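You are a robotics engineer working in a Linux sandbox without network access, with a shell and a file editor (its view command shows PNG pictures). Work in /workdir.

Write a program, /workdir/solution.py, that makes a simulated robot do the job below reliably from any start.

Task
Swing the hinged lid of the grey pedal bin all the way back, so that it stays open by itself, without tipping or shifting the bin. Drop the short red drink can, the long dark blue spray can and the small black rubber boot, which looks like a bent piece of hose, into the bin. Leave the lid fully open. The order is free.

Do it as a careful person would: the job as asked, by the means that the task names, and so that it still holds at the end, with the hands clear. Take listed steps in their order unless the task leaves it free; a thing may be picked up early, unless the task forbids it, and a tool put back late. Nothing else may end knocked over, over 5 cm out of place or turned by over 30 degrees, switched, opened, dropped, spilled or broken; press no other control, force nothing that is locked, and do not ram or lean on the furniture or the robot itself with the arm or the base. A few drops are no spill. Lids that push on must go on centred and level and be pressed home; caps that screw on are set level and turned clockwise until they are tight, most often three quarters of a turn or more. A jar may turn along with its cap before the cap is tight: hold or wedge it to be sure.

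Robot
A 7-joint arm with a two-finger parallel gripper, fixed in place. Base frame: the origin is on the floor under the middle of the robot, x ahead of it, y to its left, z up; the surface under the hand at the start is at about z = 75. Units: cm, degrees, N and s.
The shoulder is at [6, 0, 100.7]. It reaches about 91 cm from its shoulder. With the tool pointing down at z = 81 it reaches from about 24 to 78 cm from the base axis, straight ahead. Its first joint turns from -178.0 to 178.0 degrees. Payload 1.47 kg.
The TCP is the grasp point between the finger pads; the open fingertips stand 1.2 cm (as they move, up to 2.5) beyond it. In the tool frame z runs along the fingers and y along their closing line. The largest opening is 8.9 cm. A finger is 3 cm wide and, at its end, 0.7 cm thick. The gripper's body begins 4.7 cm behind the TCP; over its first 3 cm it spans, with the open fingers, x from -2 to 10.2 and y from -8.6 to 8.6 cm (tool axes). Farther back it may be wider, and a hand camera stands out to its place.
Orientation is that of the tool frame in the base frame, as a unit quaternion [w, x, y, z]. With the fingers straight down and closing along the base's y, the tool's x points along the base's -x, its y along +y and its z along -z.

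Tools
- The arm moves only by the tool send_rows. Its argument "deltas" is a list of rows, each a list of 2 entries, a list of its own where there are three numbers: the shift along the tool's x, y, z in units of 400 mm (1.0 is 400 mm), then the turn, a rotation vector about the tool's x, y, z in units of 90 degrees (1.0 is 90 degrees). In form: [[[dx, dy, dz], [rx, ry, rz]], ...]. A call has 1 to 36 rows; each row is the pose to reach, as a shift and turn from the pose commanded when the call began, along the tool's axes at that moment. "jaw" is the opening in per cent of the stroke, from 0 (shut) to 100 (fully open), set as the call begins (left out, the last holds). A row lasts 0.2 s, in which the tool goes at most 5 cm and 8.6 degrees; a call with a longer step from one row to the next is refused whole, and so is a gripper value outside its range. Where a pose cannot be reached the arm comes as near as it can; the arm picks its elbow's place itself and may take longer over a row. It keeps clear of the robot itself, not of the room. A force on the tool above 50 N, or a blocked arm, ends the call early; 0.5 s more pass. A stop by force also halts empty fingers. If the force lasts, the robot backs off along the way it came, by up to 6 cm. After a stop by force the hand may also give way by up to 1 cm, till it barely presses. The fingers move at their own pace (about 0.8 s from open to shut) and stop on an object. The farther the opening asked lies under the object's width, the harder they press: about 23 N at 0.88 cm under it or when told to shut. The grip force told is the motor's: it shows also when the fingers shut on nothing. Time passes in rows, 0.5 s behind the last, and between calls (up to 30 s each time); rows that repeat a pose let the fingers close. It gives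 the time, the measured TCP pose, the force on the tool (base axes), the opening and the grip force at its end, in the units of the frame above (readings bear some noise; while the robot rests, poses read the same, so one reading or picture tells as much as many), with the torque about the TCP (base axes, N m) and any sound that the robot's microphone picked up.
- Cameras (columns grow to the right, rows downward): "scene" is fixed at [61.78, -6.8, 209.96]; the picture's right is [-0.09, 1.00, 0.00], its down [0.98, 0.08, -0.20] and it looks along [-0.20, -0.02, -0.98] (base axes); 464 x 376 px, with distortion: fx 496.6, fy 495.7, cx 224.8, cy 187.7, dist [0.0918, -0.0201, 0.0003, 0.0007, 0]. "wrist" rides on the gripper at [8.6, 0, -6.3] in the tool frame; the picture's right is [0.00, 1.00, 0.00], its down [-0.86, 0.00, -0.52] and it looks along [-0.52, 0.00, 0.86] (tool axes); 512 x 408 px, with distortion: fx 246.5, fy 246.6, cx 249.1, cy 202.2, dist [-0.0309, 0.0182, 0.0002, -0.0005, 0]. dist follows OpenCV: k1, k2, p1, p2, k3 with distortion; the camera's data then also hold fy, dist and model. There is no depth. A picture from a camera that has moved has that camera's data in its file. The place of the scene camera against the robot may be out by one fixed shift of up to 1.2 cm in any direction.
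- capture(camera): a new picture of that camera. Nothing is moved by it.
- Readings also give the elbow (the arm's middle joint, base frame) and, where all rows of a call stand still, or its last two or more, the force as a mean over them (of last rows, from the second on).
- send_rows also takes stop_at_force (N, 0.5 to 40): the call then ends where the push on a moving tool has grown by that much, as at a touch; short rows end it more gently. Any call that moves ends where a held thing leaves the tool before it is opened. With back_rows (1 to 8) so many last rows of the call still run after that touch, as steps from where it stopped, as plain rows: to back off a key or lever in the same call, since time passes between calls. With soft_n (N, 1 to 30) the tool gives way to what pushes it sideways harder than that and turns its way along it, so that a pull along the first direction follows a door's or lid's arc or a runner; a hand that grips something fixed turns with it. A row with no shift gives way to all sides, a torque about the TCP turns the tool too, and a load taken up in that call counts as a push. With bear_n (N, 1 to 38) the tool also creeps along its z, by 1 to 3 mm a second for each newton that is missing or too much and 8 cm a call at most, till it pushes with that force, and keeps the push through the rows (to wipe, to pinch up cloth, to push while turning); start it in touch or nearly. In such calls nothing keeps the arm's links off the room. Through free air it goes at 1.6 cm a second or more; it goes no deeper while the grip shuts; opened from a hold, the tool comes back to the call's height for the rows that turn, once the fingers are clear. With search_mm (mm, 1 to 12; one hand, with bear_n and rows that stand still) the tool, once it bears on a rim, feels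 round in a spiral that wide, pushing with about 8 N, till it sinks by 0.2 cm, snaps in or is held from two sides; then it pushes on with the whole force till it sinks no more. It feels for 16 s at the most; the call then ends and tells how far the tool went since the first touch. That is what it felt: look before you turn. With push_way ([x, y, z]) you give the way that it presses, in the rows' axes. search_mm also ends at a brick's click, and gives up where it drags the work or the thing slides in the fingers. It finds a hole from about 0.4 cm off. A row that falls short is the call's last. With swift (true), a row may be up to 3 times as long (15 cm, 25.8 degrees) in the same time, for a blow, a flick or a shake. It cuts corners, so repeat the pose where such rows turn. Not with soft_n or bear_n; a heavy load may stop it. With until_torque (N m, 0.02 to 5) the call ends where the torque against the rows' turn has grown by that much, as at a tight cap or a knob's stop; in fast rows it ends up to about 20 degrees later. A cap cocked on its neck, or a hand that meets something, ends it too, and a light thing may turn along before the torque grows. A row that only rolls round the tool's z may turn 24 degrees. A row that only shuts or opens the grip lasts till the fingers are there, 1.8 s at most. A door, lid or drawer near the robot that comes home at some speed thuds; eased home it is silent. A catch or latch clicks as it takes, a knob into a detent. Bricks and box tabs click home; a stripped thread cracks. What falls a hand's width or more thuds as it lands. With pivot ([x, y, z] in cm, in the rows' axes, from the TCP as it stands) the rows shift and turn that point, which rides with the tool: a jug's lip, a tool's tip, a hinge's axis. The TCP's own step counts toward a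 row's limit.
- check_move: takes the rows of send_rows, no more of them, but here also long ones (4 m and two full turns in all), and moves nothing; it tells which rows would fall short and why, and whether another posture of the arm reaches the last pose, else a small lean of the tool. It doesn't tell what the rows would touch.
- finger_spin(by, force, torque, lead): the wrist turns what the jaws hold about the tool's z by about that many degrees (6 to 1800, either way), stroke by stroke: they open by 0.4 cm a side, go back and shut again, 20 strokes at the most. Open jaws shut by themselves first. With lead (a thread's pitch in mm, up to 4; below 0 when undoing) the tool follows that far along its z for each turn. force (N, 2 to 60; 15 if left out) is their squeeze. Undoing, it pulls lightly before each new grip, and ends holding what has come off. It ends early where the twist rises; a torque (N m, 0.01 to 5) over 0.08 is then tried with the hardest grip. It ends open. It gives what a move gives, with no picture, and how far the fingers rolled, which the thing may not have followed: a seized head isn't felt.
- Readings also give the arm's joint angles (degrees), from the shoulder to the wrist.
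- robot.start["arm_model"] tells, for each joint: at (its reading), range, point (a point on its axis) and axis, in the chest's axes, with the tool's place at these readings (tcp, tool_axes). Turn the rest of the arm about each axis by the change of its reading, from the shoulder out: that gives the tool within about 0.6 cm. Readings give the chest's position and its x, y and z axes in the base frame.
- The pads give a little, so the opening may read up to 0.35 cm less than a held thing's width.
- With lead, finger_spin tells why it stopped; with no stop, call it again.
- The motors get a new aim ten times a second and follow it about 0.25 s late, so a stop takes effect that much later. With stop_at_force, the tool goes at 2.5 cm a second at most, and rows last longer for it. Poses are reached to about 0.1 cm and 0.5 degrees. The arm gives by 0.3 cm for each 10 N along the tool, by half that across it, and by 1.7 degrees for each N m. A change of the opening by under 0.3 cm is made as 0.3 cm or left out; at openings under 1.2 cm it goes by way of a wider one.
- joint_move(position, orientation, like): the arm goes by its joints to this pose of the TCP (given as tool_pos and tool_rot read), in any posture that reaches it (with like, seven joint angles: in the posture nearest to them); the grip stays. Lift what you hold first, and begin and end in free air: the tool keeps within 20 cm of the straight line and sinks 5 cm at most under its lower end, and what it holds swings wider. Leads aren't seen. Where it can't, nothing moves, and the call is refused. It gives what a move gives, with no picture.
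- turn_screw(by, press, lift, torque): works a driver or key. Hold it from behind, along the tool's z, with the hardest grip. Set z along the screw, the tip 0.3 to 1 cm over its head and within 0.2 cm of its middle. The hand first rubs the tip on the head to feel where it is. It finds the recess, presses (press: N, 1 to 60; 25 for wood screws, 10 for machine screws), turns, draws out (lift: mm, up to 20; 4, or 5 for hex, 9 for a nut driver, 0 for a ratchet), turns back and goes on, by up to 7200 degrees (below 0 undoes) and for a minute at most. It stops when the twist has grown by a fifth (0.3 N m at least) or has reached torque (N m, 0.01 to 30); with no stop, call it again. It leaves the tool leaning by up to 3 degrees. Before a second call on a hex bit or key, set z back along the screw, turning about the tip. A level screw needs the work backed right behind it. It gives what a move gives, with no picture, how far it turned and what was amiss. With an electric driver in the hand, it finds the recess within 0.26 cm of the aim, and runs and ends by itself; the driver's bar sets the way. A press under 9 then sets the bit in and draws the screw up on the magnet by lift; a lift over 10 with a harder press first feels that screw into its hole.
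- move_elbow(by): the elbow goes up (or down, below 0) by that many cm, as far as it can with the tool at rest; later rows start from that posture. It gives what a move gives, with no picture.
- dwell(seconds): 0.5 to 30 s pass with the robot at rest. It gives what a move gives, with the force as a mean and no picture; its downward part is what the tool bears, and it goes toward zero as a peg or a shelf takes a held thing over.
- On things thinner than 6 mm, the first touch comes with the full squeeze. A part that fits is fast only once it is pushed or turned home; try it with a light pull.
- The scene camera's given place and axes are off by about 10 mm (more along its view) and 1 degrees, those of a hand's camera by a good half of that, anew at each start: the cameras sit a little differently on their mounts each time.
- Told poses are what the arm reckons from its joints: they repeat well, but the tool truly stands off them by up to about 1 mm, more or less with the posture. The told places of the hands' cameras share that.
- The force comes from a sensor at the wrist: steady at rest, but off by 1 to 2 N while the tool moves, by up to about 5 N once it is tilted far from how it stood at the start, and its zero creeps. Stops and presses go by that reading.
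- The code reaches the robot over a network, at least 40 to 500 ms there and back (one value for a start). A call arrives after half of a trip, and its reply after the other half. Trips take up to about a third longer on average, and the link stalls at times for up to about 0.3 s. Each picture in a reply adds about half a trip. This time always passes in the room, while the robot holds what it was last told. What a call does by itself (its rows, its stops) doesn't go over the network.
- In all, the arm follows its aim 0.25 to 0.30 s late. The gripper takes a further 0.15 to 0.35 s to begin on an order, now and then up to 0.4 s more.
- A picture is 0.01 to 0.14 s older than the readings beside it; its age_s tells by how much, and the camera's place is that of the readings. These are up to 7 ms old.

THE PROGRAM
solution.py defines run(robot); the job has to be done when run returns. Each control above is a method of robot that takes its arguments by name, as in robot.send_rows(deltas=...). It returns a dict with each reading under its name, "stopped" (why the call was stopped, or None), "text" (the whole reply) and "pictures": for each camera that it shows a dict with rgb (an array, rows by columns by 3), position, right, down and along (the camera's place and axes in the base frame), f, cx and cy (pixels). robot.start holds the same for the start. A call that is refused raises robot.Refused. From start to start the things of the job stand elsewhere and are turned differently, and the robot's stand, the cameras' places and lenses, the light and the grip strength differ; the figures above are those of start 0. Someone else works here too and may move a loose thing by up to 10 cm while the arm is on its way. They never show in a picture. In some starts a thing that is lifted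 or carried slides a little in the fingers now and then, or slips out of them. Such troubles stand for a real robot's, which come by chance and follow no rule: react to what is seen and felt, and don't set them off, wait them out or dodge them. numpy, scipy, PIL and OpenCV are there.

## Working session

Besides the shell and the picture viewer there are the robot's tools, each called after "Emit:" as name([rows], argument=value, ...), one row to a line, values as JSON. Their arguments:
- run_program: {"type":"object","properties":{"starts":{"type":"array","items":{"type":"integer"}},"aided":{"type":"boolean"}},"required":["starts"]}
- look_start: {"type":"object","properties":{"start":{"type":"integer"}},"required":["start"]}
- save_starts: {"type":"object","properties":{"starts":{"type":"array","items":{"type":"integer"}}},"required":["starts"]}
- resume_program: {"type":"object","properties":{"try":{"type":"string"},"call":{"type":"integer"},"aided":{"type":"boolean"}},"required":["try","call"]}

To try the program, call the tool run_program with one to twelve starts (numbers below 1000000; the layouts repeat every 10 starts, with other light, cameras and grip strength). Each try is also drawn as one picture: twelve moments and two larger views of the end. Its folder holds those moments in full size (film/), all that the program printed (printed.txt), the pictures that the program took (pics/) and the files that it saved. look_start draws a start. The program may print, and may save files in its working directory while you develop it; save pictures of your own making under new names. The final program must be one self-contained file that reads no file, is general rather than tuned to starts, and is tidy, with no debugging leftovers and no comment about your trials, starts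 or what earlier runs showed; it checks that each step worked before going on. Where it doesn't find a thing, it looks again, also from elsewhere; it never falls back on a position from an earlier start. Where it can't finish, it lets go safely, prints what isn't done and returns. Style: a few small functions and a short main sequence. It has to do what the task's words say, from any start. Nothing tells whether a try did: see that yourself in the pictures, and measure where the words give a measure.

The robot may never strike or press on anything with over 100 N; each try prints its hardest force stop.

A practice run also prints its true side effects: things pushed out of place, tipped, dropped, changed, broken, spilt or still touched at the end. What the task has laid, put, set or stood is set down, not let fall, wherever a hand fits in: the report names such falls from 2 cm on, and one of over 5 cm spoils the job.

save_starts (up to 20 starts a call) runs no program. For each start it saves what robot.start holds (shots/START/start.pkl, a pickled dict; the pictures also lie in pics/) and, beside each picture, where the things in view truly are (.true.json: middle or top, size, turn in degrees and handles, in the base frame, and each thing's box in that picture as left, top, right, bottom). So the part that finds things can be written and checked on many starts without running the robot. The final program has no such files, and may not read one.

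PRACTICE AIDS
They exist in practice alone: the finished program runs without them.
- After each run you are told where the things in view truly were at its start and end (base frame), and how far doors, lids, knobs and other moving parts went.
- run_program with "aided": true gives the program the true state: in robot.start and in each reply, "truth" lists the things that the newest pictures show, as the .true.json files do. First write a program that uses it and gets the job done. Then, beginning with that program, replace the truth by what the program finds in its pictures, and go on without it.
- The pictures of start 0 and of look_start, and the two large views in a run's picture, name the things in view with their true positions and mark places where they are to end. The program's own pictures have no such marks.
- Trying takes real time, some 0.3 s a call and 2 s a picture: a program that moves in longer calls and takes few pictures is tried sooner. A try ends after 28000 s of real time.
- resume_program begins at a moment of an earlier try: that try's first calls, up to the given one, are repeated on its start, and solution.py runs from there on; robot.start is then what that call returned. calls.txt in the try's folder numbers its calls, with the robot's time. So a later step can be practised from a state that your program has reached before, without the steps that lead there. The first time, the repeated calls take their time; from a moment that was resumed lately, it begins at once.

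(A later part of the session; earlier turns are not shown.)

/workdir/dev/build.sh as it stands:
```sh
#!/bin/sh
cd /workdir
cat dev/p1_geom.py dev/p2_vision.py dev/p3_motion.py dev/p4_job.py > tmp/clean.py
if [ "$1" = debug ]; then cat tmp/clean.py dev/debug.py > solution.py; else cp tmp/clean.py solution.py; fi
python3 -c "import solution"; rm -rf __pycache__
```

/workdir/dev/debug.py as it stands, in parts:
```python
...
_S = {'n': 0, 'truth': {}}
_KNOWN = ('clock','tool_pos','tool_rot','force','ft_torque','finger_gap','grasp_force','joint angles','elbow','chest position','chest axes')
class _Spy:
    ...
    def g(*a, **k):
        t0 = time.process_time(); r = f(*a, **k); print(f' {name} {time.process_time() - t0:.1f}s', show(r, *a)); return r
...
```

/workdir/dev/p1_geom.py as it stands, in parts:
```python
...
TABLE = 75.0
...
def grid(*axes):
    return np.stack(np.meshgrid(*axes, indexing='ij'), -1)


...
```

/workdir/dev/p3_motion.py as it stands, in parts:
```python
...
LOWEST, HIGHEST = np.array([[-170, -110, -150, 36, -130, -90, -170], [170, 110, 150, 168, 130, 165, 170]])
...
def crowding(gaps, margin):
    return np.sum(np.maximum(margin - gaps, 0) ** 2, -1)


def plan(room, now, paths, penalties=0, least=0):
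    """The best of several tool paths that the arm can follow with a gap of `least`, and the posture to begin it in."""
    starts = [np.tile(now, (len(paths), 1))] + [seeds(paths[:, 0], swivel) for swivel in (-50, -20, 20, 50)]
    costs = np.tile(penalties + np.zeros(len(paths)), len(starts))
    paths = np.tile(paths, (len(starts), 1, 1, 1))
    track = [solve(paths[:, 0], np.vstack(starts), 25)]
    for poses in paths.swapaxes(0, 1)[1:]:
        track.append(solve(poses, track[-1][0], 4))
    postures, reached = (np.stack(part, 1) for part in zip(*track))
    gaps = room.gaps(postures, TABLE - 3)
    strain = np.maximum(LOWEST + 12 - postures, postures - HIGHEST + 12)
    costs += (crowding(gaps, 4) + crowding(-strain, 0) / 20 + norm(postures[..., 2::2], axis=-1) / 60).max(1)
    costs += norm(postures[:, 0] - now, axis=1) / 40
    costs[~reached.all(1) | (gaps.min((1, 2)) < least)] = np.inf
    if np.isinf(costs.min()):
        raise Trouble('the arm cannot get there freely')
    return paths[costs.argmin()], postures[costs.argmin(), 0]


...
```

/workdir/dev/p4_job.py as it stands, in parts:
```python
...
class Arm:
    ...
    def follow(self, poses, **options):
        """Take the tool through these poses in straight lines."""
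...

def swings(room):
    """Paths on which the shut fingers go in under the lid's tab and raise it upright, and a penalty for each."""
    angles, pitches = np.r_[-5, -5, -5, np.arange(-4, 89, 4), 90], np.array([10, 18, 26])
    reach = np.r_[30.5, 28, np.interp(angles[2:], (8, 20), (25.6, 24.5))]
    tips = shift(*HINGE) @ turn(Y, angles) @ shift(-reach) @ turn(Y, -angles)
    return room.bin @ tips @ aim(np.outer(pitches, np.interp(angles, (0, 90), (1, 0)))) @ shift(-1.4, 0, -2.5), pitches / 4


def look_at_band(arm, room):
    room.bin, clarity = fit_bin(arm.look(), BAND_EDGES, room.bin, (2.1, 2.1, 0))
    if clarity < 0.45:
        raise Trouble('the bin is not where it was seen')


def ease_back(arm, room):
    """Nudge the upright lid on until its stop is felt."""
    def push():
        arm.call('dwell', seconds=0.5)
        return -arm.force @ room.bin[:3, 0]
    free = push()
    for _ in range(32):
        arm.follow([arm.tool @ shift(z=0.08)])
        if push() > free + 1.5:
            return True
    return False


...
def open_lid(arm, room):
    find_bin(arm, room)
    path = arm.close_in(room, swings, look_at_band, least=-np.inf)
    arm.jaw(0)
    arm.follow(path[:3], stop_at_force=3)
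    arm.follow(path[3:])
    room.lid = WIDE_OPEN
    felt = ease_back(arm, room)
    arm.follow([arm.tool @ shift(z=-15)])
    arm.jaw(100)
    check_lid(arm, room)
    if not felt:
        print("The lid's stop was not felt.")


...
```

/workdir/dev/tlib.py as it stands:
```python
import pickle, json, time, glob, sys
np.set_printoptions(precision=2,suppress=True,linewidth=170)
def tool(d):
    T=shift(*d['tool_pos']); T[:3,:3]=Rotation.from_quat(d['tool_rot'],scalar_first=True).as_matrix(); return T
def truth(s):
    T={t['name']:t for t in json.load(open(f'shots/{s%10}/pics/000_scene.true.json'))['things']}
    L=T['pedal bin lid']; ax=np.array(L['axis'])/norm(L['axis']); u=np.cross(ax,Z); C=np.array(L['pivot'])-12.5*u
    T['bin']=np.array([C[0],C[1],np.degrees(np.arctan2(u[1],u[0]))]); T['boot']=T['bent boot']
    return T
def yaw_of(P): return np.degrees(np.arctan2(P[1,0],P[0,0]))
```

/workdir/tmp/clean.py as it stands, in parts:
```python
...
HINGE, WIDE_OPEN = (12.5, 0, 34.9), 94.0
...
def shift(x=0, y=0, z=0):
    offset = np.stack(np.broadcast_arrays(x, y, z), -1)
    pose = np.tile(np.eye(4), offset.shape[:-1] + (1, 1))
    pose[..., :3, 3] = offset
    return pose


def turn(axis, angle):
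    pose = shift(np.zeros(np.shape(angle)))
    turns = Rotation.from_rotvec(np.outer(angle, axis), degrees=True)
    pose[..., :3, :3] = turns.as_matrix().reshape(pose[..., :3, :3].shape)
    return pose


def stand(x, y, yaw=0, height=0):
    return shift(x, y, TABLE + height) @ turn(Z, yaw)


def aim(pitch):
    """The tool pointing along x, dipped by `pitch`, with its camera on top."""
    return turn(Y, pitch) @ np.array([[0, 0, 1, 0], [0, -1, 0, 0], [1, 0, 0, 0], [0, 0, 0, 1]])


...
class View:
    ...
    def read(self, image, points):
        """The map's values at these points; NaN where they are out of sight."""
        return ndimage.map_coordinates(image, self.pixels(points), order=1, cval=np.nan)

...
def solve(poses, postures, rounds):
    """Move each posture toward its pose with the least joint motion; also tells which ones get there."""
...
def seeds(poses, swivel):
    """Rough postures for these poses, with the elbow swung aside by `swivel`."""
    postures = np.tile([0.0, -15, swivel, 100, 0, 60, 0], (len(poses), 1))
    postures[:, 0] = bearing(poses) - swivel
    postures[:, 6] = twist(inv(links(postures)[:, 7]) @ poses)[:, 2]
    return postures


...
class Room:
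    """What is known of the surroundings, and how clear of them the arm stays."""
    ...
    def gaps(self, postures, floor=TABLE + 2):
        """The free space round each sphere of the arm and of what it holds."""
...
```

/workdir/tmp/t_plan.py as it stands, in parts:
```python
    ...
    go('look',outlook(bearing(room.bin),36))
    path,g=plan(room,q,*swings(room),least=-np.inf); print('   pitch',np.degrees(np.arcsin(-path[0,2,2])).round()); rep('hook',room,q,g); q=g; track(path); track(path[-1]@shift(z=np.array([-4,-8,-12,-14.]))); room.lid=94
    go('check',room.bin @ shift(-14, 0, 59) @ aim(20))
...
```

```bash
cd /workdir && cat > tmp/t_hook.py <<'EOF'
exec(open('tmp/clean.py').read()); exec(open('dev/tlib.py').read())
for s in (1,4):
    T=truth(s); room=Room(); room.bin=stand(*T['bin']); print(s)
    angles=np.r_[-5, -5, -5, np.arange(-4, 89, 4), 90]
    reach = np.r_[30.5, 28, np.interp(angles[2:], (8, 20), (25.6, 24.5))]
    tips = shift(*HINGE) @ turn(Y, angles) @ shift(-reach) @ turn(Y, -angles)
    for yaw,pitch in ((0,18),(0,26),(15,18),(15,26),(-15,26),(0,34)):
      path=room.bin@tips@turn(Z,yaw)@aim(pitch*np.interp(angles,(0,90),(1,0)))@shift(-1.4,0,-2.5)
      for sw in (-80,-50,-20,20,50,80):
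        q,ok=solve(path[:1],seeds(path[:1],sw),25); Q=[q[0]]; oks=[ok[0]]
        for p in path[1:]:
            q,ok=solve(p[None],q,4); Q.append(q[0]); oks.append(ok[0])
        Q=np.array(Q); g=room.gaps(Q,70)[:,:14]
        print('  ',yaw,pitch,sw,all(oks),Q[0].round().astype(int),Q[-1].round().astype(int),'gap',g.min().round(1),np.unravel_index(g.argmin(),g.shape)[1])
EOF
python3 tmp/t_hook.py
```

```text
1
   0 18 -80 False [ -1 -74 -47 168 -11   4 -36] [ 85 -25 -86 107   1 -15 -26] gap 2.8 0
   0 18 -50 False [  2 -74 -56 168 -38   4 -18] [ 86 -23 -91 106 -18 -15  -6] gap 3.1 0
   0 18 -20 False [ -2 -74 -42 168   2   4 -45] [ 86 -26 -83 107  11 -15 -36] gap 2.7 0
   0 18 20 False [ -3 -67 -25 168  56   5 -81] [ 91 -31 -76  99  58 -18 -88] gap 2.8 0
   0 18 50 False [-11 -62 -17 168  76  13 -96] [  19    0  -30   94  108   12 -109] gap 3.0 0
   0 18 80 False [ -4 -65 -22 168  64   7 -87] [  26    0  -38   94  108   12 -109] gap 2.8 0
   0 26 -80 False [ -2 -68 -38 168  -6  12 -33] [ 85 -25 -84 107   5 -15 -30] gap 2.8 0
   0 26 -50 False [  2 -71 -47 168 -30  14 -17] [ 85 -24 -89 107 -12 -15 -12] gap 3.1 0
   0 26 -20 False [ -4 -68 -34 168   3  12 -39] [ 86 -26 -83 107  12 -15 -38] gap 2.8 0
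   0 26 20 False [-13 -62 -17 168  45  17 -67] [ 93 -33 -75  97  65 -19 -97] gap 3.1 0
   0 26 50 True [-25 -58  -7 167  63  25 -80] [  -5    0   -6   93  108   12 -109] gap -0.0 3
   0 26 80 False [-15 -61 -15 168  50  18 -71] [  32    0  -44   94  108   12 -109] gap 3.2 0
   15 18 -80 True [  9 -75 -57 168   1  19 -59] [ 87 -44 -77 102  11   0 -53] gap 3.9 0
   15 18 -50 True [ 11 -78 -61 168 -12  19 -51] [ 88 -46 -78 102  -1   0 -43] gap 4.1 0
   15 18 -20 True [  6 -71 -51 167  17  19 -71] [ 87 -41 -77 101  27   2 -66] gap 3.5 0
   15 18 20 True [ -8 -57 -36 164  55  31 -97] [ 29   3 -52  94  99  39 -99] gap 3.4 0
   15 18 50 True [ -25  -49  -23  162   70   45 -106] [ -8   2 -14  94  98  37 -99] gap 1.3 3
   15 18 80 True [ -18  -52  -28  162   65   39 -104] [  4   2 -26  94  98  37 -99] gap 3.1 2
   15 26 -80 True [  7 -69 -49 164   2  26 -54] [ 87 -43 -77 102  14   1 -56] gap 3.6 0
   15 26 -50 True [ 10 -73 -54 163 -11  26 -45] [ 88 -46 -78 102   0   0 -44] gap 4.1 0
   15 26 -20 True [  3 -65 -44 163  16  26 -64] [ 87 -40 -77 100  31   2 -70] gap 3.2 0
   15 26 20 True [-16 -52 -27 160  50  38 -88] [ 13   2 -35  94  99  38 -99] gap 3.6 2
   15 26 50 True [-33 -47 -14 158  63  49 -97] [-16   2  -5  94  98  37 -99] gap -1.1 3
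   15 26 80 True [-26 -49 -19 159  58  44 -94] [ -6   2 -16  94  98  37 -99] gap 0.8 3
   -15 26 -80 False [-14 -67 -21 168 -22   5   0] [-56   4  53 105  34 -22 -36] gap 2.7 0
   -15 26 -50 False [ -9 -65 -33 168 -52   7  21] [-123   -5  107  108   -1  -20    6] gap 2.8 0
   -15 26 -20 False [-15 -67 -20 168 -18   5  -2] [-52   4  48 105  33 -21 -34] gap 2.7 0
   -15 26 20 False [-19 -65   1 168  38   6 -38] [  2   2 -10 107  20 -20 -19] gap 1.4 3
   -15 26 50 False [-25 -62  10 168  63   9 -57] [ 27   3 -37 108  15 -20 -13] gap -2.7 3
   -15 26 80 False [-19 -64   2 168  41   6 -41] [  5   2 -13 107  20 -20 -18] gap 1.1 3
   0 34 -80 True [ -4 -64 -31 166  -3  22 -30] [ 86 -26 -83 107  10 -15 -35] gap 2.9 0
   0 34 -50 True [  3 -68 -39 166 -24  24 -15] [ 85 -24 -88 107  -8 -15 -16] gap 3.2 0
   0 34 -20 True [ -6 -63 -28 166   2  22 -33] [ 86 -26 -83 107  14 -15 -40] gap 2.9 0
   0 34 20 True [-21 -57 -11 164  38  27 -58] [  31    0  -43   94  108   12 -109] gap 1.8 3
   0 34 50 True [-35 -56   0 162  55  36 -70] [ -16    0    5   93  108   12 -109] gap -3.8 3
   0 34 80 True [-24 -57  -8 164  42  29 -61] [  15    0  -26   94  108   12 -109] gap 0.4 3
4
   0 18 -80 True [-32 -64 -61 163   0   3 -56] [ 48 -36 -91  95  10  -7 -46] gap -1.5 2
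   0 18 -50 True [-31 -65 -64 163 -12   3 -47] [ 48 -37 -92  95   1  -7 -38] gap -1.4 2
   0 18 -20 True [-33 -62 -55 162  19   3 -70] [ 48 -35 -90  93  26  -6 -61] gap -1.8 2
   0 18 20 True [ -43  -50  -42  157   67   14 -105] [-20  14 -56  86 107  32 -97] gap -3.4 3
   0 18 50 True [ -67  -38  -25  155   83   33 -114] [-55   9 -14  85 101  24 -99] gap -3.3 4
   0 18 80 True [ -60  -41  -30  155   80   28 -113] [-46   9 -24  85 102  26 -99] gap -3.1 4
   0 26 -80 True [-37 -57 -52 159   3  12 -51] [ 48 -36 -91  95  13  -7 -49] gap -2.3 2
   0 26 -50 True [-35 -60 -56 159 -10  12 -41] [ 48 -37 -92  95   2  -7 -39] gap -2.0 2
   0 26 -20 True [-40 -54 -47 158  20  13 -64] [ 49 -34 -90  93  30  -6 -65] gap -2.4 2
   0 26 20 True [-59 -42 -29 154  60  25 -92] [-39  10 -32  85 103  27 -99] gap -2.9 4
   0 26 50 True [ -80  -36  -12  152   73   37 -100] [ -68    9    0   85   99   22 -100] gap -2.0 4
   0 26 80 True [-73 -37 -18 152  70  33 -98] [ -60    9   -9   85  100   24 -100] gap -3.3 4
   15 18 -80 True [-26 -68 -67 151   6  24 -71] [ 48 -48 -85  86  15  13 -62] gap -0.1 2
   15 18 -50 True [-26 -68 -68 152   4  24 -70] [ 48 -49 -85  86  13  13 -61] gap -0.0 2
   15 18 -20 True [-33 -55 -60 150  35  29 -93] [ 49 -37 -94  83  45  19 -81] gap -0.9 2
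   15 18 20 True [ -61  -30  -40  146   68   52 -114] [-49  16 -34  80 101  53 -94] gap -0.6 4
   15 18 50 True [ -86  -23  -20  145   76   63 -118] [-72  14  -5  80  94  47 -95] gap 1.8 4
   15 18 80 True [ -88  -23  -18  145   76   64 -118] [-74  14  -2  80  94  46 -95] gap 2.1 4
   15 26 -80 True [-29 -60 -61 148   7  29 -67] [ 48 -47 -86  86  18  13 -64] gap -0.6 2
   15 26 -50 True [-28 -61 -62 148   4  29 -65] [ 48 -48 -85  86  15  13 -62] gap -0.5 2
   15 26 -20 True [-39 -47 -53 146  34  34 -86] [ 50 -33 -98  82  53  21 -85] gap -0.7 2
   15 26 20 True [ -70  -28  -29  143   62   53 -106] [-58  14 -23  80  98  50 -94] gap -0.5 4
   15 26 50 True [ -92  -24  -12  142   69   62 -109] [-78  14   3  80  93  46 -95] gap 2.6 4
   15 26 80 True [ -94  -24  -10  142   69   62 -110] [-80  14   5  80  92  45 -95] gap 2.8 4
   -15 26 -80 True [-48 -49 -39 166  -7  -4 -26] [  70  -15 -125   98   11  -17  -23] gap -4.2 3
   -15 26 -50 True [-47 -49 -44 165 -26  -4 -11] [  72  -14 -130   98    4  -17  -14] gap -3.8 3
   -15 26 -20 True [-48 -49 -36 166   3  -4 -32] [  69  -16 -123   97   15  -18  -28] gap -4.3 3
   -15 26 20 True [-49 -47 -25 163  45  -3 -64] [  65  -20 -110   93   42  -19  -59] gap -3.5 3
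   -15 26 50 True [-60 -43 -13 158  76   5 -88] [ -42   11  -20   80  116    2 -112] gap -2.4 4
   -15 26 80 True [-51 -46 -22 161  56  -1 -73] [ -14   16  -55   83  115    8 -102] gap -3.0 3
   0 34 -80 True [-42 -51 -45 154   4  21 -47] [ 48 -36 -91  94  18  -6 -54] gap -2.9 3
   0 34 -50 True [-37 -55 -50 154 -10  21 -36] [ 48 -37 -92  95   3  -7 -40] gap -1.9 2
   0 34 -20 True [-47 -47 -39 153  18  22 -57] [ 49 -34 -90  92  37  -5 -71] gap -3.4 3
   0 34 20 True [-71 -38 -18 150  51  33 -81] [-52   9 -18  85 101  25 -99] gap -3.4 4
   0 34 50 True [-90 -35  -3 149  63  42 -88] [ -76    9   10   85   98   21 -100] gap 0.7 4
   0 34 80 True [-83 -35  -8 149  59  39 -86] [ -68    9    1   85   99   22 -100] gap -1.0 4
```

```bash
cd /workdir && cat > tmp/t_hook.py <<'EOF'
exec(open('tmp/clean.py').read()); exec(open('dev/tlib.py').read())
for s in (1,4,3,8):
    T=truth(s); room=Room(); room.bin=stand(*T['bin']); print(s)
    angles=np.r_[-5, -5, -5, np.arange(-4, 89, 4), 90]
    reach = np.r_[30.5, 28, np.interp(angles[2:], (8, 20), (25.6, 24.5))]
    tips = shift(*HINGE) @ turn(Y, angles) @ shift(-reach) @ turn(Y, -angles)
    for yaw,pitch,end in ((0,26,26),(15,26,0),(15,26,26),(30,26,0),(30,26,26),(30,14,14),(-20,26,26),(-35,26,26)):
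      path=room.bin@tips@turn(Z,yaw)@aim(np.interp(angles,(0,90),(pitch,end)))@shift(-1.4,0,-2.5); out=[]
      for sw in (-80,-50,-20,0,20,50,80,110):
        q,ok=solve(path[:1],seeds(path[:1],sw),25); Q=[q[0]]; oks=[ok[0]]
        for p in path[1:]:
            q,ok=solve(p[None],q,4); Q.append(q[0]); oks.append(ok[0])
        Q=np.array(Q); g=room.gaps(Q,70)[:,:14]
        if all(oks): out.append((g.min().round(1),sw,Q[0].round().astype(int),Q[-1].round().astype(int),np.unravel_index(g.argmin(),g.shape)[1]))
      print('  ',yaw,pitch,end,len(out),*(max(out,key=lambda o:o[0]) if out else ()))
EOF
python3 tmp/t_hook.py
```

```text
1
   0 26 26 1 -0.0 50 [-25 -58  -7 167  63  25 -80] [-33   2  18  85  26  32 -30] 3
   15 26 0 8 6.2 110 [-166   78  122  163  -25   28  -35] [-91  48 101 101 -14   1 -33] 10
   15 26 26 8 27.3 110 [-166   78  122  163  -25   28  -35] [-86  30  91  78  -7  40 -26] 0
   30 26 0 8 6.9 110 [-156   81  116  152  -20   43  -49] [-85  62 107  91 -11  22 -48] 10
   30 26 26 8 26.0 110 [-156   81  116  152  -20   43  -49] [-74  43  92  62 -12  57 -37] 4
   30 14 14 8 19.1 110 [-156   92  106  156  -24   37  -53] [-83  52 103  78 -15  39 -39] 4
   -20 26 26 0
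   -35 26 26 0
4
   0 26 26 6 -2.0 -50 [-35 -60 -56 159 -10  12 -41] [  63  -23 -115   71   -1   36  -22] 2
   15 26 0 7 2.8 80 [ -94  -24  -10  142   69   62 -110] [-80  14   5  80  92  45 -95] 4
   15 26 26 7 2.8 80 [ -94  -24  -10  142   69   62 -110] [-81  23   6  54  46  59 -54] 4
   30 26 0 7 34.2 50 [-103  -11   -7  130   64   81 -117] [-86  25   6  64  87  66 -89] 0
   30 26 26 0
   30 14 14 7 33.7 50 [ -95   -7  -17  132   73   87 -126] [-81  32  -4  47  73  73 -73] 0
   -20 26 26 7 -2.3 50 [-51 -44 -16 160  69  -7 -78] [-101   13   43   76  -19   30   11] 3
   -35 26 26 2 0.0 -80 [-88 -40   2 168 -28 -13  26] [-75  13  18  72 -37  39  37] 4
3
   0 26 26 7 3.0 -20 [-12 -62 -45 161  18  27 -67] [ 15   2 -45  84  43  43 -48] 0
   15 26 0 8 6.2 110 [-168   83  115  149  -23   44  -48] [-101   59  107  100  -14   13  -41] 10
   15 26 26 8 25.2 110 [-168   83  115  149  -23   44  -48] [-95  39  97  75 -11  49 -32] 4
   30 26 0 8 34.9 50 [ -65  -14  -10  132   58   89 -120] [-48  14   6  80  90  72 -94] 0
   30 26 26 8 34.3 50 [ -65  -14  -10  132   58   89 -120] [-46  25   7  49  56  81 -66] 0
   30 14 14 8 34.8 50 [ -58   -9  -20  134   66   94 -128] [-42  17  -2  67  74  75 -80] 0
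   -20 26 26 1 -4.0 50 [-37 -57  -5 168  64  18 -76] [-65  -4  41  92  11  27  -9] 3
   -35 26 26 0
8
   0 26 26 8 29.8 0 [ 30 -62 -33 166  31  24 -69] [ 43   0 -22  86  37  38 -41] 0
   15 26 0 8 31.5 0 [ 30 -51 -40 154  40  44 -90] [ 73   2 -60  95  97  47 -98] 0
   15 26 26 8 31.5 0 [ 30 -51 -40 154  40  44 -90] [ 46   9 -37  74  58  60 -61] 0
   30 26 0 8 34.5 50 [ -10  -22  -14  139   59   82 -117] [  7  11   1  83  92  68 -95] 0
   30 26 26 8 34.5 50 [ -10  -22  -14  139   59   82 -117] [  6  20   3  56  57  76 -66] 0
   30 14 14 8 34.7 80 [  -8  -17  -20  142   67   88 -126] [  8  14   0  72  73  70 -80] 0
   -20 26 26 0
   -35 26 26 0
```

```bash
cd /workdir && python3 - <<'EOF'
j=open('dev/p4_job.py').read()
a=j.index('def swings('); b=j.index('def look_at_band')
j=j[:a]+'''def swings(room):
    """Paths on which a shut fingertip's corner goes in under the lid's tab and raises it upright, and their penalties."""
    angles = np.r_[-5, -5, -5, np.arange(-4, 89, 4), 90]
    reach = np.r_[30.5, 28, np.interp(angles[2:], (8, 20), (25.6, 24.5))]
    corners = room.bin @ shift(*HINGE) @ turn(Y, angles) @ shift(-reach) @ turn(Y, -angles)
    yaw, pitch = grid((0, -13, 13, -26, 26), (10, 18, 26)).reshape(-1, 2).T
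    hands = turn(Z, yaw) @ aim(pitch) @ shift(-1.4, -0.6 * np.sign(yaw), -2.5)
    return corners @ hands[:, None], np.abs(yaw) / 10 + pitch / 5


'''+j[b:]
j=j.replace("arm.follow([arm.tool @ shift(z=0.08)])","arm.follow([shift(*0.08 * room.bin[:3, 0]) @ arm.tool])").replace("arm.follow([arm.tool @ shift(z=-15)])","arm.follow([arm.tool @ shift(z=-7)])")
open('dev/p4_job.py','w').write(j)
t=open('tmp/t_plan.py').read()
t=t.replace("print('   pitch',np.degrees(np.arcsin(-path[0,2,2])).round());","print('   pitch',np.degrees(np.arcsin(-path[0,2,2])).round(),(inv(room.bin)@path[0])[:3,2]);").replace("np.array([-4,-8,-12,-14.])","np.array([-3.5,-7.])")
open('tmp/t_plan.py','w').write(t)
EOF
dev/build.sh debug; (python3 tmp/t_plan.py 0 1 2 3 > tmp/l1.txt 2>&1 &  python3 tmp/t_plan.py 4 8 9 > tmp/l2.txt 2>&1; wait); cat tmp/l1.txt tmp/l2.txt | cut -c1-110 | grep -E "^[0-9]|look|pitch|hook|check|FAIL|Trouble"
```

```text
0 [ 60. -25.   0.] 0.05
    look n=2 gap=3.5 len=13/11 zmax=128 t=0.0 q=[-12 -56  -7 137 -15  46  12]
   pitch 26.0 [ 0.9   0.   -0.44]
    hook n=2 gap=3.2 len=23/21 zmax=126 t=0.0 q=[  9 -66 -60 158 -22  17 -35]
    check n=2 gap=5.4 len=21/18 zmax=137 t=0.0 q=[ 19 -46 -39 118   1  33 -29]
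1 [ 60. -15.   0.] 0.04
    look n=2 gap=3.5 len=15/13 zmax=126 t=0.0 q=[ -2 -56  -7 137 -15  46  12]
   pitch 26.0 [ 0.88  0.2  -0.44]
    hook n=2 gap=3.3 len=23/20 zmax=126 t=0.0 q=[ 11 -77 -55 165 -23  25 -34]
    check n=2 gap=4.9 len=19/18 zmax=137 t=0.0 q=[ 14 -50 -26 128  -7  29 -13]
2 [ 60. -20.   0.] 0.03
    look n=2 gap=3.5 len=15/13 zmax=126 t=0.0 q=[ -7 -56  -7 137 -15  46  12]
   pitch 26.0 [ 0.9   0.   -0.44]
    hook n=2 gap=3.2 len=22/20 zmax=126 t=0.0 q=[  4 -66 -51 166 -18  14 -32]
    check n=2 gap=5.4 len=41/18 zmax=137 t=0.0 q=[ 19 -49 -34 123  -7  31 -19]
3 [ 55. -25.   0.] 0.05
    look n=2 gap=3.6 len=28/26 zmax=126 t=0.0 q=[-14 -56  -7 137 -15  46  12]
   pitch 26.0 [ 0.9   0.   -0.44]
    hook n=2 gap=2.7 len=24/21 zmax=126 t=0.0 q=[  0 -76 -59 161 -23  27 -37]
    check n=2 gap=5.4 len=19/18 zmax=137 t=0.0 q=[ 19 -56 -38 121 -10  38 -23]
4 [ 28.26 -56.56 -45.  ] 0.02
    look n=4 gap=5.5 len=43/39 zmax=126 t=0.7 q=[-98 -58  14 135  32  51 -24]
   pitch 26.0 [ 0.88  0.2  -0.44]
    hook n=4 gap=1.4 len=23/21 zmax=126 t=1.0 q=[ -90  -27  -12  145   69   58 -108]
    check n=2 gap=3.4 len=18/18 zmax=138 t=0.0 q=[-94 -28   2 113  61  52 -67]
8 [56.56 21.26 45.  ] 0.01
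    look n=2 gap=4.3 len=15/14 zmax=126 t=0.0 q=[ 10 -56   7 137  15  46 -12]
   pitch 26.0 [ 0.9   0.   -0.44]
    hook n=2 gap=4.3 len=21/20 zmax=126 t=0.0 q=[ 21 -57 -24 164  48  30 -81]
    check n=2 gap=9.9 len=19/18 zmax=138 t=0.0 q=[ 45 -47 -25 125  17  35 -37]
9 [60.06 24.76 45.  ] 0.04
    look n=2 gap=4.5 len=16/15 zmax=126 t=0.0 q=[ 11 -56   7 137  15  46 -12]
   pitch 26.0 [ 0.9   0.   -0.44]
    hook n=2 gap=4.5 len=23/21 zmax=126 t=0.0 q=[ 48 -57 -43 164  13  10 -54]
    check n=2 gap=9.9 len=19/18 zmax=137 t=0.0 q=[ 50 -39 -27 121  18  31 -37]
```

```bash
cd /workdir && python3 - <<'EOF'
m=open('dev/p3_motion.py').read()
a=m.index("    gaps = room.gaps(postures, TABLE - 3)"); b=m.index("    if np.isinf(costs.min())")
m=m[:a]+'''    gaps = room.gaps(postures, TABLE - 3).min(1)
    spare = np.minimum(postures - LOWEST, HIGHEST - postures).min(1)
    costs += crowding(gaps, 4) + crowding(spare, 12) / 20
    costs += norm(postures[:, 0, 2::2], axis=1) / 60 + norm(postures[:, 0] - now, axis=1) / 40
    costs[~reached.all(1) | (gaps.min(1) < least)] = np.inf
'''+m[b:]
m=m.replace("(-50, -20, 20, 50)","(-60, -25, 0, 25, 60)")
open('dev/p3_motion.py','w').write(m)
EOF
dev/build.sh debug; (python3 tmp/t_plan.py 0 1 2 3 > tmp/l1.txt 2>&1 &  python3 tmp/t_plan.py 4 8 9 > tmp/l2.txt 2>&1; wait); cat tmp/l1.txt tmp/l2.txt | cut -c1-110 | grep -E "^[0-9]|look|pitch|hook|check|FAIL|Trouble"
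```

```text
0 [ 60. -25.   0.] 0.05
    look n=2 gap=3.5 len=12/11 zmax=127 t=0.0 q=[ -8 -56  -8 136 -19  47  14]
   pitch 26.0 [ 0.9   0.   -0.44]
    hook n=2 gap=3.2 len=23/21 zmax=126 t=0.0 q=[ 11 -67 -61 158 -27  17 -31]
    check n=2 gap=5.8 len=20/18 zmax=137 t=0.0 q=[ 22 -48 -41 118  -6  33 -25]
1 [ 60. -15.   0.] 0.04
    look n=2 gap=3.6 len=14/13 zmax=126 t=0.0 q=[  1 -56  -8 136 -19  47  14]
   pitch 26.0 [ 0.88  0.2  -0.44]
    hook n=2 gap=3.5 len=23/20 zmax=126 t=0.0 q=[ 13 -78 -57 165 -27  26 -31]
    check n=2 gap=5.3 len=19/18 zmax=137 t=0.0 q=[ 18 -51 -28 127 -14  30  -9]
2 [ 60. -20.   0.] 0.03
    look n=2 gap=3.5 len=14/13 zmax=126 t=0.0 q=[ -4 -56  -8 136 -19  47  14]
   pitch 26.0 [ 0.9   0.   -0.44]
    hook n=2 gap=3.2 len=23/20 zmax=126 t=0.0 q=[  6 -69 -55 165 -29  15 -24]
    check n=2 gap=5.6 len=20/18 zmax=137 t=0.0 q=[ 21 -50 -35 123 -11  31 -16]
3 [ 55. -25.   0.] 0.05
    look n=2 gap=3.5 len=28/26 zmax=126 t=0.0 q=[-11 -56  -8 136 -19  47  14]
   pitch 26.0 [ 0.9   0.   -0.44]
    hook n=2 gap=2.7 len=24/21 zmax=126 t=0.0 q=[  1 -78 -60 161 -28  28 -34]
    check n=2 gap=5.7 len=19/18 zmax=137 t=0.0 q=[ 21 -58 -39 121 -14  39 -20]
4 [ 28.26 -56.56 -45.  ] 0.02
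    look n=4 gap=5.7 len=43/39 zmax=126 t=0.7 q=[-100  -59   15  135   34   52  -26]
   pitch 26.0 [ 0.88  0.2  -0.44]
    hook n=4 gap=1.9 len=22/21 zmax=126 t=1.0 q=[ -93  -27  -10  145   70   59 -108]
    check n=2 gap=3.9 len=18/18 zmax=138 t=0.0 q=[-97 -28   4 113  63  53 -67]
8 [56.56 21.26 45.  ] 0.01
    look n=2 gap=6.0 len=14/14 zmax=126 t=0.0 q=[ 23 -55   0 137   0  44   0]
   pitch 26.0 [ 0.9   0.   -0.44]
    hook n=4 gap=3.9 len=21/20 zmax=126 t=0.7 q=[  3 -52 -11 162  64  42 -92]
    check n=2 gap=5.2 len=18/18 zmax=137 t=0.0 q=[ 13 -40  -8 122  48  47 -58]
9 [60.06 24.76 45.  ] 0.04
    look n=2 gap=6.2 len=15/15 zmax=126 t=0.0 q=[ 25 -55   0 137   0  44   0]
   pitch 26.0 [ 0.9   0.   -0.44]
    hook n=2 gap=5.7 len=21/21 zmax=126 t=0.0 q=[ 32 -48 -24 159  58  20 -86]
    check n=2 gap=9.9 len=18/18 zmax=138 t=0.0 q=[ 35 -35 -18 120  34  35 -48]
```

Emit:
run_program(starts=[0], aided=true)

```text
start 0: the program crashed; ended at 78 s after 57 calls; force stops 0; side effects: none; picture: runs/009_start0/film.png
truly, at the start (base frame, cm): pedal bin lid middle [59.9, -25.0, 111.3], turned to -0.0 degrees (shut 0.0, open 94.0); drink can middle [41.4, 12.1, 78.2], turned 74.0 degrees; bent boot middle [53.3, 11.2, 76.4], turned 128.0 degrees; spray can middle [65.7, 19.2, 77.8], turned 73.0 degrees
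truly, at the end (base frame, cm): pedal bin lid middle [74.8, -25.0, 122.4], turned to 94.0 degrees (shut 0.0, open 94.0); drink can middle [41.4, 12.1, 78.2], turned 74.0 degrees; waste bin top [60.0, -25.0, 77.4], turned -90.0 degrees; bent boot middle [53.3, 11.2, 76.4], turned 128.0 degrees; spray can middle [65.7, 19.2, 77.8], turned 73.0 degrees
truly, parts that move: pedal bin lid turns from 0 (shut) to 94 (open) degrees: -0 at the start, -0 to 94 on the way, 94 at the end; pedal turns from 0 (shut) to 6 (open) degrees: -0 at the start, -0 to -0 on the way, -0 at the end
ll t=67.4 p=[ 71.2 -24.6 134.2] q=[ 103  -30 -104   69  -13   39  -19] F=[-2.7, 0.3, 0.3] T=[0.02, -0.13, -0.04] gap=0.0 stop=None ['mean force: [-2.7, 0.32, 0.21]']
   send_ t=68.5 p=[ 71.2 -24.6 134.2] q=[ 103  -30 -104   69  -13   40  -19] F=[-4.7, 0.7, -0.4] T=[0.01, -0.11, -0.04] gap=0.0 stop=None ["joints allow a turn about the tool's z of: [210.0, -170.0]"]
   dwell t=69.7 p=[ 71.2 -24.6 134.2] q=[ 103  -30 -104   69  -13   40  -19] F=[-4.7, 0.7, -0.5] T=[0.01, -0.12, -0.04] gap=0.0 stop=None ['mean force: [-4.67, 0.7, -0.5]']
   send_ t=71.1 p=[ 65.  -24.9 137.3] q=[ 82 -25 -88  76  -6  42 -22] F=[-1.0, 0.5, -0.1] T=[-0.01, -0.09, -0.09] gap=0.0 stop=None ["joints allow a turn about the tool's z of: [210.0, -180.0]"]
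   send_ t=74.2 p=[ 65.  -24.9 137.3] q=[ 82 -25 -88  76  -6  42 -22] F=[-1.3, 0.4, 0.1] T=[0.0, -0.08, -0.08] gap=8.89 stop=None ['mean force: [-1.31, 0.34, 0.11]', "joints allow a turn about the tool's z of: [210.0, -180.0]"]
 plan 0.0s (array([ 45.98, -25.75, 134.  ]), 'z', array([ 0.94,  0.04, -0.34]), 'x', array([0.34, 0.01, 0.94]), array([ 24., -48., -43., 116.,  -2.,  35., -30.]))
 route 0.0s (2, 'gap', np.float64(6.0))
   joint t=75.8 p=[ 56.6 -28.5 133. ] q=[ 52 -36 -65  96  -3  38 -27] dq=0.9 F=[-1.2, 0.3, 0.0] T=[0.01, -0.08, -0.07] gap=8.89 stop=None 
   joint t=77.4 p=[ 46.  -25.8 134.1] q=[ 23 -47 -43 116  -1  35 -31] dq=1.0 F=[-1.5, 0.3, 0.1] T=[0.01, -0.06, -0.07] gap=8.89 stop=None 
Traceback (most recent call last):
  File "solution.py", line 721, in run
    _run(_Spy(robot))
    ~~~~^^^^^^^^^^^^^
  File "solution.py", line 661, in run
    open_lid(arm, room)
    ~~~~~~~~^^^^^^^^^^^
  File "solution.py", line 550, in open_lid
    check_lid(arm, room)
    ~~~~~~~~~^^^^^^^^^^^
  File "solution.py", line 531, in check_lid
    view = arm.look()
  File "solution.py", line 462, in look
    view = View(self.robot.capture(camera='wrist')['pictures']['wrist'], self.tool, self.offset, self.grey)
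                ~~~~~~~~~~~~~~~~~~^^^^^^^^^^^^^^^^
  File "solution.py", line 693, in f
    print(f"   cap {_S['n']} {kw['camera']} {fr}", [(t['name'][:5], t['centre'], t.get('now', t.get('yaw')), t.get('tilt')) for t in tr])
                                                                    ~^^^^^^^^^^
KeyError: 'centre'
```

```bash
cd /workdir && python3 - <<'EOF'
d=open('dev/debug.py').read()
d=d.replace("t['centre'],","t.get('centre', t.get('top')),").replace("'chest axes')","'chest axes','mean force',\"joints allow a turn about the tool's z of\")")
open('dev/debug.py','w').write(d)
EOF
dev/build.sh debug; sed -e "s/\[\"joints allow.*//; s/\['mean force.*//" runs/009_start0/printed.txt | cut -c1-190 | head -64 | grep -v "send_ t=[3-6].*gap=0.0"
```

```text
   cap 1 scene open_lid [('pedal', [59.9, -25.0, 111.3], -0.0, None), ('drink', [41.4, 12.1, 78.2], 74.0, 0), ('bent ', [53.3, 11.2, 76.4], 128.0, 11), ('spray', [65.7, 19.2, 77.8], 73.0, 0)
 spot_lid 0.3s [ 59.56 -27.33]
 plan 0.0s (array([ 38.07, -16.37, 126.  ]), 'z', array([ 0.72, -0.37, -0.59]), 'x', array([ 0.52, -0.27,  0.81]), array([-11., -56.,  -8., 136., -19.,  47.,  14.]))
 route 0.0s (2, 'gap', np.float64(3.5))
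   joint t=2.4 p=[ 42.   -8.8 124.6] q=[  67  -46  -40   96  -33  103 -110] dq=2.3 F=[-0.1, 0.0, 0.1] T=[0.0, -0.02, -0.01] gap=8.89 stop=None 
   joint t=4.2 p=[ 40.3 -10.9 126.6] q=[ 41 -50 -29 109 -28  84 -69] dq=1.8 F=[-0.2, 0.1, 0.0] T=[0.01, -0.03, -0.03] gap=8.89 stop=None 
   joint t=6.1 p=[ 39.1 -12.9 127.3] q=[ 14 -53 -18 123 -23  65 -27] dq=1.4 F=[-0.5, 0.3, 0.2] T=[-0.01, -0.04, -0.03] gap=8.89 stop=None 
   joint t=7.9 p=[ 38.1 -16.4 126. ] q=[-11 -56  -8 136 -18  46  14] dq=0.6 F=[-0.5, 0.0, 0.2] T=[0.02, -0.02, 0.02] gap=8.89 stop=None 
   cap 2 wrist find_bin [('pedal', [59.9, -25.0, 111.3], -0.0, None), ('drink', [41.4, 12.1, 78.2], 74.0, 0), ('bent ', [53.3, 11.2, 76.4], 128.0, 11), ('spray', [65.7, 19.2, 77.8], 73.0, 0)
 camera_offset 0.9s [-0.38  0.06  0.47]
   cap 3 wrist find_bin [('pedal', [59.9, -25.0, 111.3], -0.0, None), ('drink', [41.4, 12.1, 78.2], 74.0, 0), ('bent ', [53.3, 11.2, 76.4], 128.0, 11), ('spray', [65.7, 19.2, 77.8], 73.0, 0)
 spot_lid 0.2s [ 60.22 -25.44]
 fit_bin 0.0s (array([ 60.35, -24.77,  75.  ,   2.19]), 0.77)
 plan 0.2s (array([ 69.99, -24.4 , 134.24]), 'z', array([ 0.9 ,  0.03, -0.44]), 'x', array([0.44, 0.02, 0.9 ]), array([ 13., -68., -63., 156., -25.,  19., -35.]))
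 route 0.0s (2, 'gap', np.float64(3.2))
   joint t=11.4 p=[ 37.5 -24.5 118.6] q=[  0 -61 -35 146 -20  33 -12] dq=1.6 F=[-1.1, 0.4, 0.0] T=[-0.02, -0.09, -0.03] gap=8.89 stop=None 
   joint t=13.0 p=[ 39.7 -25.5 107.1] q=[ 13 -67 -63 156 -24  19 -36] dq=1.0 F=[-1.3, 0.4, 0.2] T=[0.0, -0.08, -0.07] gap=8.89 stop=None 
   cap 4 wrist look_at_band [('pedal', [59.9, -25.0, 111.3], -0.0, None), ('drink', [41.4, 12.1, 78.2], 74.0, 0), ('bent ', [53.3, 11.2, 76.4], 128.0, 11), ('spray', [65.7, 19.2, 77.8], 73.0
 fit_bin 0.0s (array([ 59.97, -25.22,  75.  ,   2.19]), 0.59)
 plan 0.2s (array([ 69.6 , -24.85, 134.24]), 'z', array([ 0.9 ,  0.03, -0.44]), 'x', array([0.44, 0.02, 0.9 ]), array([ 12., -68., -63., 155., -24.,  20., -36.]))
   send_ t=16.8 p=[ 39.6 -25.6 107.1] q=[ 13 -68 -63 156 -24  19 -36] F=[-1.3, 0.3, 0.3] T=[0.0, -0.05, -0.06] gap=0.0 stop=None 
   send_ t=19.8 p=[ 44.2 -25.8 107.5] q=[ 22 -59 -65 151 -23  12 -34] F=[-1.2, 0.3, 0.1] T=[0.01, -0.08, -0.06] gap=0.0 stop=None 
   send_ t=25.6 p=[ 69.7 -24.8 134.1] q=[  97  -29 -100   73  -10   38  -20] F=[-1.5, 0.1, -0.3] T=[0.01, -0.14, -0.04] gap=0.0 stop=None 
   dwell t=26.8 p=[ 69.7 -24.7 134.1] q=[  97  -28 -100   73  -10   38  -20] F=[-1.3, 0.4, -0.2] T=[0.0, -0.12, -0.07] gap=0.0 stop=None 
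   send_ t=27.8 p=[ 69.8 -24.7 134.1] q=[  97  -29 -100   73  -10   38  -20] F=[-1.2, 0.4, -0.2] T=[-0.01, -0.11, -0.07] gap=0.0 stop=None 
   dwell t=29.1 p=[ 69.8 -24.7 134.1] q=[  97  -29 -100   73  -10   38  -20] F=[-1.2, 0.5, -0.2] T=[-0.02, -0.11, -0.09] gap=0.0 stop=None 
   dwell t=31.3 p=[ 70.  -24.7 134.1] q=[  98  -29 -101   73  -11   38  -20] F=[-1.5, 0.3, -0.3] T=[0.0, -0.15, -0.07] gap=0.0 stop=None 
   dwell t=33.6 p=[ 70.  -24.7 134.1] q=[  98  -29 -101   73  -11   38  -20] F=[-1.4, 0.3, -0.1] T=[0.0, -0.12, -0.08] gap=0.0 stop=None 
   dwell t=35.8 p=[ 70.  -24.7 134.1] q=[  98  -29 -101   72  -11   38  -20] F=[-1.4, 0.4, -0.2] T=[0.0, -0.12, -0.08] gap=0.0 stop=None 
   dwell t=38.1 p=[ 70.1 -24.7 134.1] q=[  99  -29 -101   72  -11   38  -20] F=[-1.5, 0.5, -0.1] T=[-0.01, -0.13, -0.1] gap=0.0 stop=None 
   dwell t=40.3 p=[ 70.2 -24.7 134.1] q=[  99  -29 -101   72  -11   39  -20] F=[-1.5, 0.4, 0.1] T=[-0.01, -0.1, -0.09] gap=0.0 stop=None 
   dwell t=42.6 p=[ 70.3 -24.7 134.1] q=[  99  -29 -102   72  -11   39  -20] F=[-1.2, 0.3, 0.0] T=[-0.01, -0.09, -0.07] gap=0.0 stop=None 
   dwell t=44.8 p=[ 70.3 -24.7 134.1] q=[  99  -29 -102   72  -11   39  -20] F=[-1.4, 0.4, 0.0] T=[-0.01, -0.09, -0.08] gap=0.0 stop=None 
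   dwell t=47.1 p=[ 70.4 -24.6 134.1] q=[ 100  -29 -102   71  -11   39  -20] F=[-1.3, 0.6, 0.2] T=[-0.02, -0.07, -0.11] gap=0.0 stop=None 
   dwell t=49.3 p=[ 70.6 -24.7 134.1] q=[ 100  -29 -102   71  -12   39  -19] F=[-1.5, 0.3, 0.2] T=[-0.01, -0.08, -0.07] gap=0.0 stop=None 
   dwell t=51.6 p=[ 70.6 -24.6 134.1] q=[ 101  -30 -103   71  -12   39  -19] F=[-1.3, 0.2, 0.1] T=[0.0, -0.08, -0.06] gap=0.0 stop=None 
   dwell t=53.8 p=[ 70.6 -24.6 134.1] q=[ 101  -30 -103   71  -12   39  -19] F=[-1.3, 0.1, 0.1] T=[0.0, -0.08, -0.05] gap=0.0 stop=None 
   dwell t=56.1 p=[ 70.8 -24.7 134.1] q=[ 101  -30 -103   70  -12   39  -19] F=[-1.2, 0.4, 0.2] T=[-0.01, -0.07, -0.08] gap=0.0 stop=None 
   dwell t=58.3 p=[ 70.9 -24.7 134.1] q=[ 102  -30 -103   70  -12   39  -19] F=[-1.4, 0.4, 0.3] T=[-0.01, -0.05, -0.09] gap=0.0 stop=None 
   dwell t=60.6 p=[ 71.  -24.7 134.1] q=[ 102  -30 -104   70  -12   39  -19] F=[-1.1, 0.2, 0.1] T=[0.01, -0.06, -0.04] gap=0.0 stop=None 
   dwell t=62.9 p=[ 71.  -24.6 134.1] q=[ 102  -30 -104   70  -12   39  -19] F=[-1.2, 0.2, 0.0] T=[0.01, -0.07, -0.05] gap=0.0 stop=None 
   dwell t=65.1 p=[ 71.1 -24.6 134.1] q=[ 103  -30 -104   69  -12   39  -19] F=[-1.3, 0.2, 0.1] T=[0.01, -0.08, -0.05] gap=0.0 stop=None 
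   dwell t=67.4 p=[ 71.2 -24.6 134.2] q=[ 103  -30 -104   69  -13   39  -19] F=[-2.7, 0.3, 0.3] T=[0.02, -0.13, -0.04] gap=0.0 stop=None 
   dwell t=69.7 p=[ 71.2 -24.6 134.2] q=[ 103  -30 -104   69  -13   40  -19] F=[-4.7, 0.7, -0.5] T=[0.01, -0.12, -0.04] gap=0.0 stop=None 
   send_ t=71.1 p=[ 65.  -24.9 137.3] q=[ 82 -25 -88  76  -6  42 -22] F=[-1.0, 0.5, -0.1] T=[-0.01, -0.09, -0.09] gap=0.0 stop=None 
   send_ t=74.2 p=[ 65.  -24.9 137.3] q=[ 82 -25 -88  76  -6  42 -22] F=[-1.3, 0.4, 0.1] T=[0.0, -0.08, -0.08] gap=8.89 stop=None 
```

Emit:
run_program(starts=[0], aided=true)

```text
start 0: the program ran to its end; ended at 230 s after 136 calls; force stops 0; side effects: none; picture: runs/010_start0/film.png
truly, at the start (base frame, cm): pedal bin lid middle [59.9, -25.0, 111.3], turned to -0.0 degrees (shut 0.0, open 94.0); drink can middle [41.4, 12.1, 78.2], turned 74.0 degrees; bent boot middle [53.3, 11.2, 76.4], turned 128.0 degrees; spray can middle [65.7, 19.2, 77.8], turned 73.0 degrees
truly, at the end (base frame, cm): pedal bin lid middle [74.8, -25.0, 122.4], turned to 94.0 degrees (shut 0.0, open 94.0); drink can middle [56.9, -24.7, 80.7], turned 3.0 degrees; bent boot middle [57.3, -32.0, 81.4], turned 50.0 degrees; spray can middle [65.0, -22.7, 93.1], turned 19.0 degrees
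truly, parts that move: pedal bin lid turns from 0 (shut) to 94 (open) degrees: -0 at the start, -0 to 94 on the way, 94 at the end; pedal turns from 0 (shut) to 6 (open) degrees: -0 at the start, -0 to -0 on the way, -0 at the end
 route 2.6s (4, 'gap', np.float64(6.0))
   joint t=211.0 p=[ 53.5   4.7 104.6] q=[  7  -9  -1 117  -1  61  62] dq=1.4 F=[-0.4, 0.0, -0.4] T=[0.0, -0.04, -0.01] gap=2.55 stop=None 
   joint t=212.6 p=[ 55.3  -8.7 120.2] q=[  2 -17 -11 108   0  58  33] dq=1.1 F=[-0.9, 0.2, 0.2] T=[-0.03, -0.08, -0.03] gap=2.52 stop=None 
   joint t=214.1 p=[ 58.  -16.8 120.9] q=[-11 -12  -8 106   5  49   8] dq=0.6 F=[-0.7, 0.5, 0.0] T=[-0.05, -0.04, -0.04] gap=2.52 stop=None 
   joint t=215.6 p=[ 58.6 -26.7 121.5] q=[-23  -8  -5 105  10  39 -15] dq=1.2 F=[-1.1, 0.2, -0.1] T=[0.0, -0.07, 0.0] gap=2.55 stop=None 
   cap 24 wrist drop_in [('pedal', [74.8, -25.0, 122.4], 94.0, None), ('drink', [56.9, -24.7, 80.7], 9.0, 90), ('bent ', [59.8, -26.0, 120.5], 167.0, 42), ('spray', [64.8, -23.3, 93.3], 22.0, 69), ('pedal', [60.0, -25.0, 92.2], -90.0, 0), ('pedal', [45.0, -25.0, 78.9], -0.0, None)]
   send_ t=221.8 p=[ 58.6 -26.8 111.6] q=[-22  -6  -6 120  16  23 -22] F=[-0.7, 0.3, -0.1] T=[-0.02, -0.04, -0.02] gap=2.52 stop=None 
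   cap 25 wrist drop_in [('pedal', [74.8, -25.0, 122.4], 94.0, None), ('drink', [56.9, -24.7, 80.7], 9.0, 90), ('bent ', [59.8, -26.1, 110.5], 167.0, 42), ('spray', [64.8, -23.3, 93.3], 22.0, 69), ('pedal', [60.0, -25.0, 92.2], -90.0, 0), ('pedal', [45.0, -25.0, 78.9], -0.0, None)]
   send_ t=225.2 p=[ 58.6 -26.7 111.6] q=[-22  -7  -6 120  15  23 -21] F=[-1.0, 0.3, 0.3] T=[-0.01, -0.09, -0.01] gap=8.89 stop=None ['heard: thud']
   cap 26 wrist drop_in [('pedal', [74.8, -25.0, 122.4], 94.0, None), ('drink', [56.9, -24.7, 80.7], 3.0, 90), ('bent ', [57.3, -32.0, 81.4], 50.0, 95), ('spray', [65.0, -22.7, 93.1], 19.0, 70), ('pedal', [60.0, -25.0, 92.2], -90.0, 0), ('pedal', [45.0, -25.0, 78.9], -0.0, None)]
   send_ t=227.6 p=[ 58.5 -26.8 121.4] q=[-23  -8  -6 105  11  39 -16] F=[-1.2, 0.1, 0.2] T=[0.0, -0.09, 0.02] gap=8.89 stop=None 
 plan 0.0s (array([ 46.43, -25.37, 134.  ]), 'z', array([ 0.94,  0.03, -0.34]), 'x', array([0.34, 0.01, 0.94]), array([  6., -37., -34., 116.,  24.,  36., -47.]))
 route 0.0s (2, 'gap', np.float64(5.1))
   joint t=229.2 p=[ 46.5 -25.4 134.1] q=[  6 -37 -34 116  23  37 -47] dq=0.4 F=[-1.4, 0.5, 0.2] T=[-0.01, -0.05, -0.09] gap=8.89 stop=None 
   cap 27 wrist check_lid [('pedal', [74.8, -25.0, 122.4], 94.0, None), ('drink', [56.9, -24.7, 80.7], 3.0, 90), ('bent ', [57.3, -32.0, 81.4], 50.0, 95), ('spray', [65.0, -22.7, 93.1], 19.0, 70)]
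 fit_bin 0.0s (array([ 60.32, -25.  ,  75.  ,   1.53]), 0.89)
 lid_angle 0.0s 100.44444444444444
```

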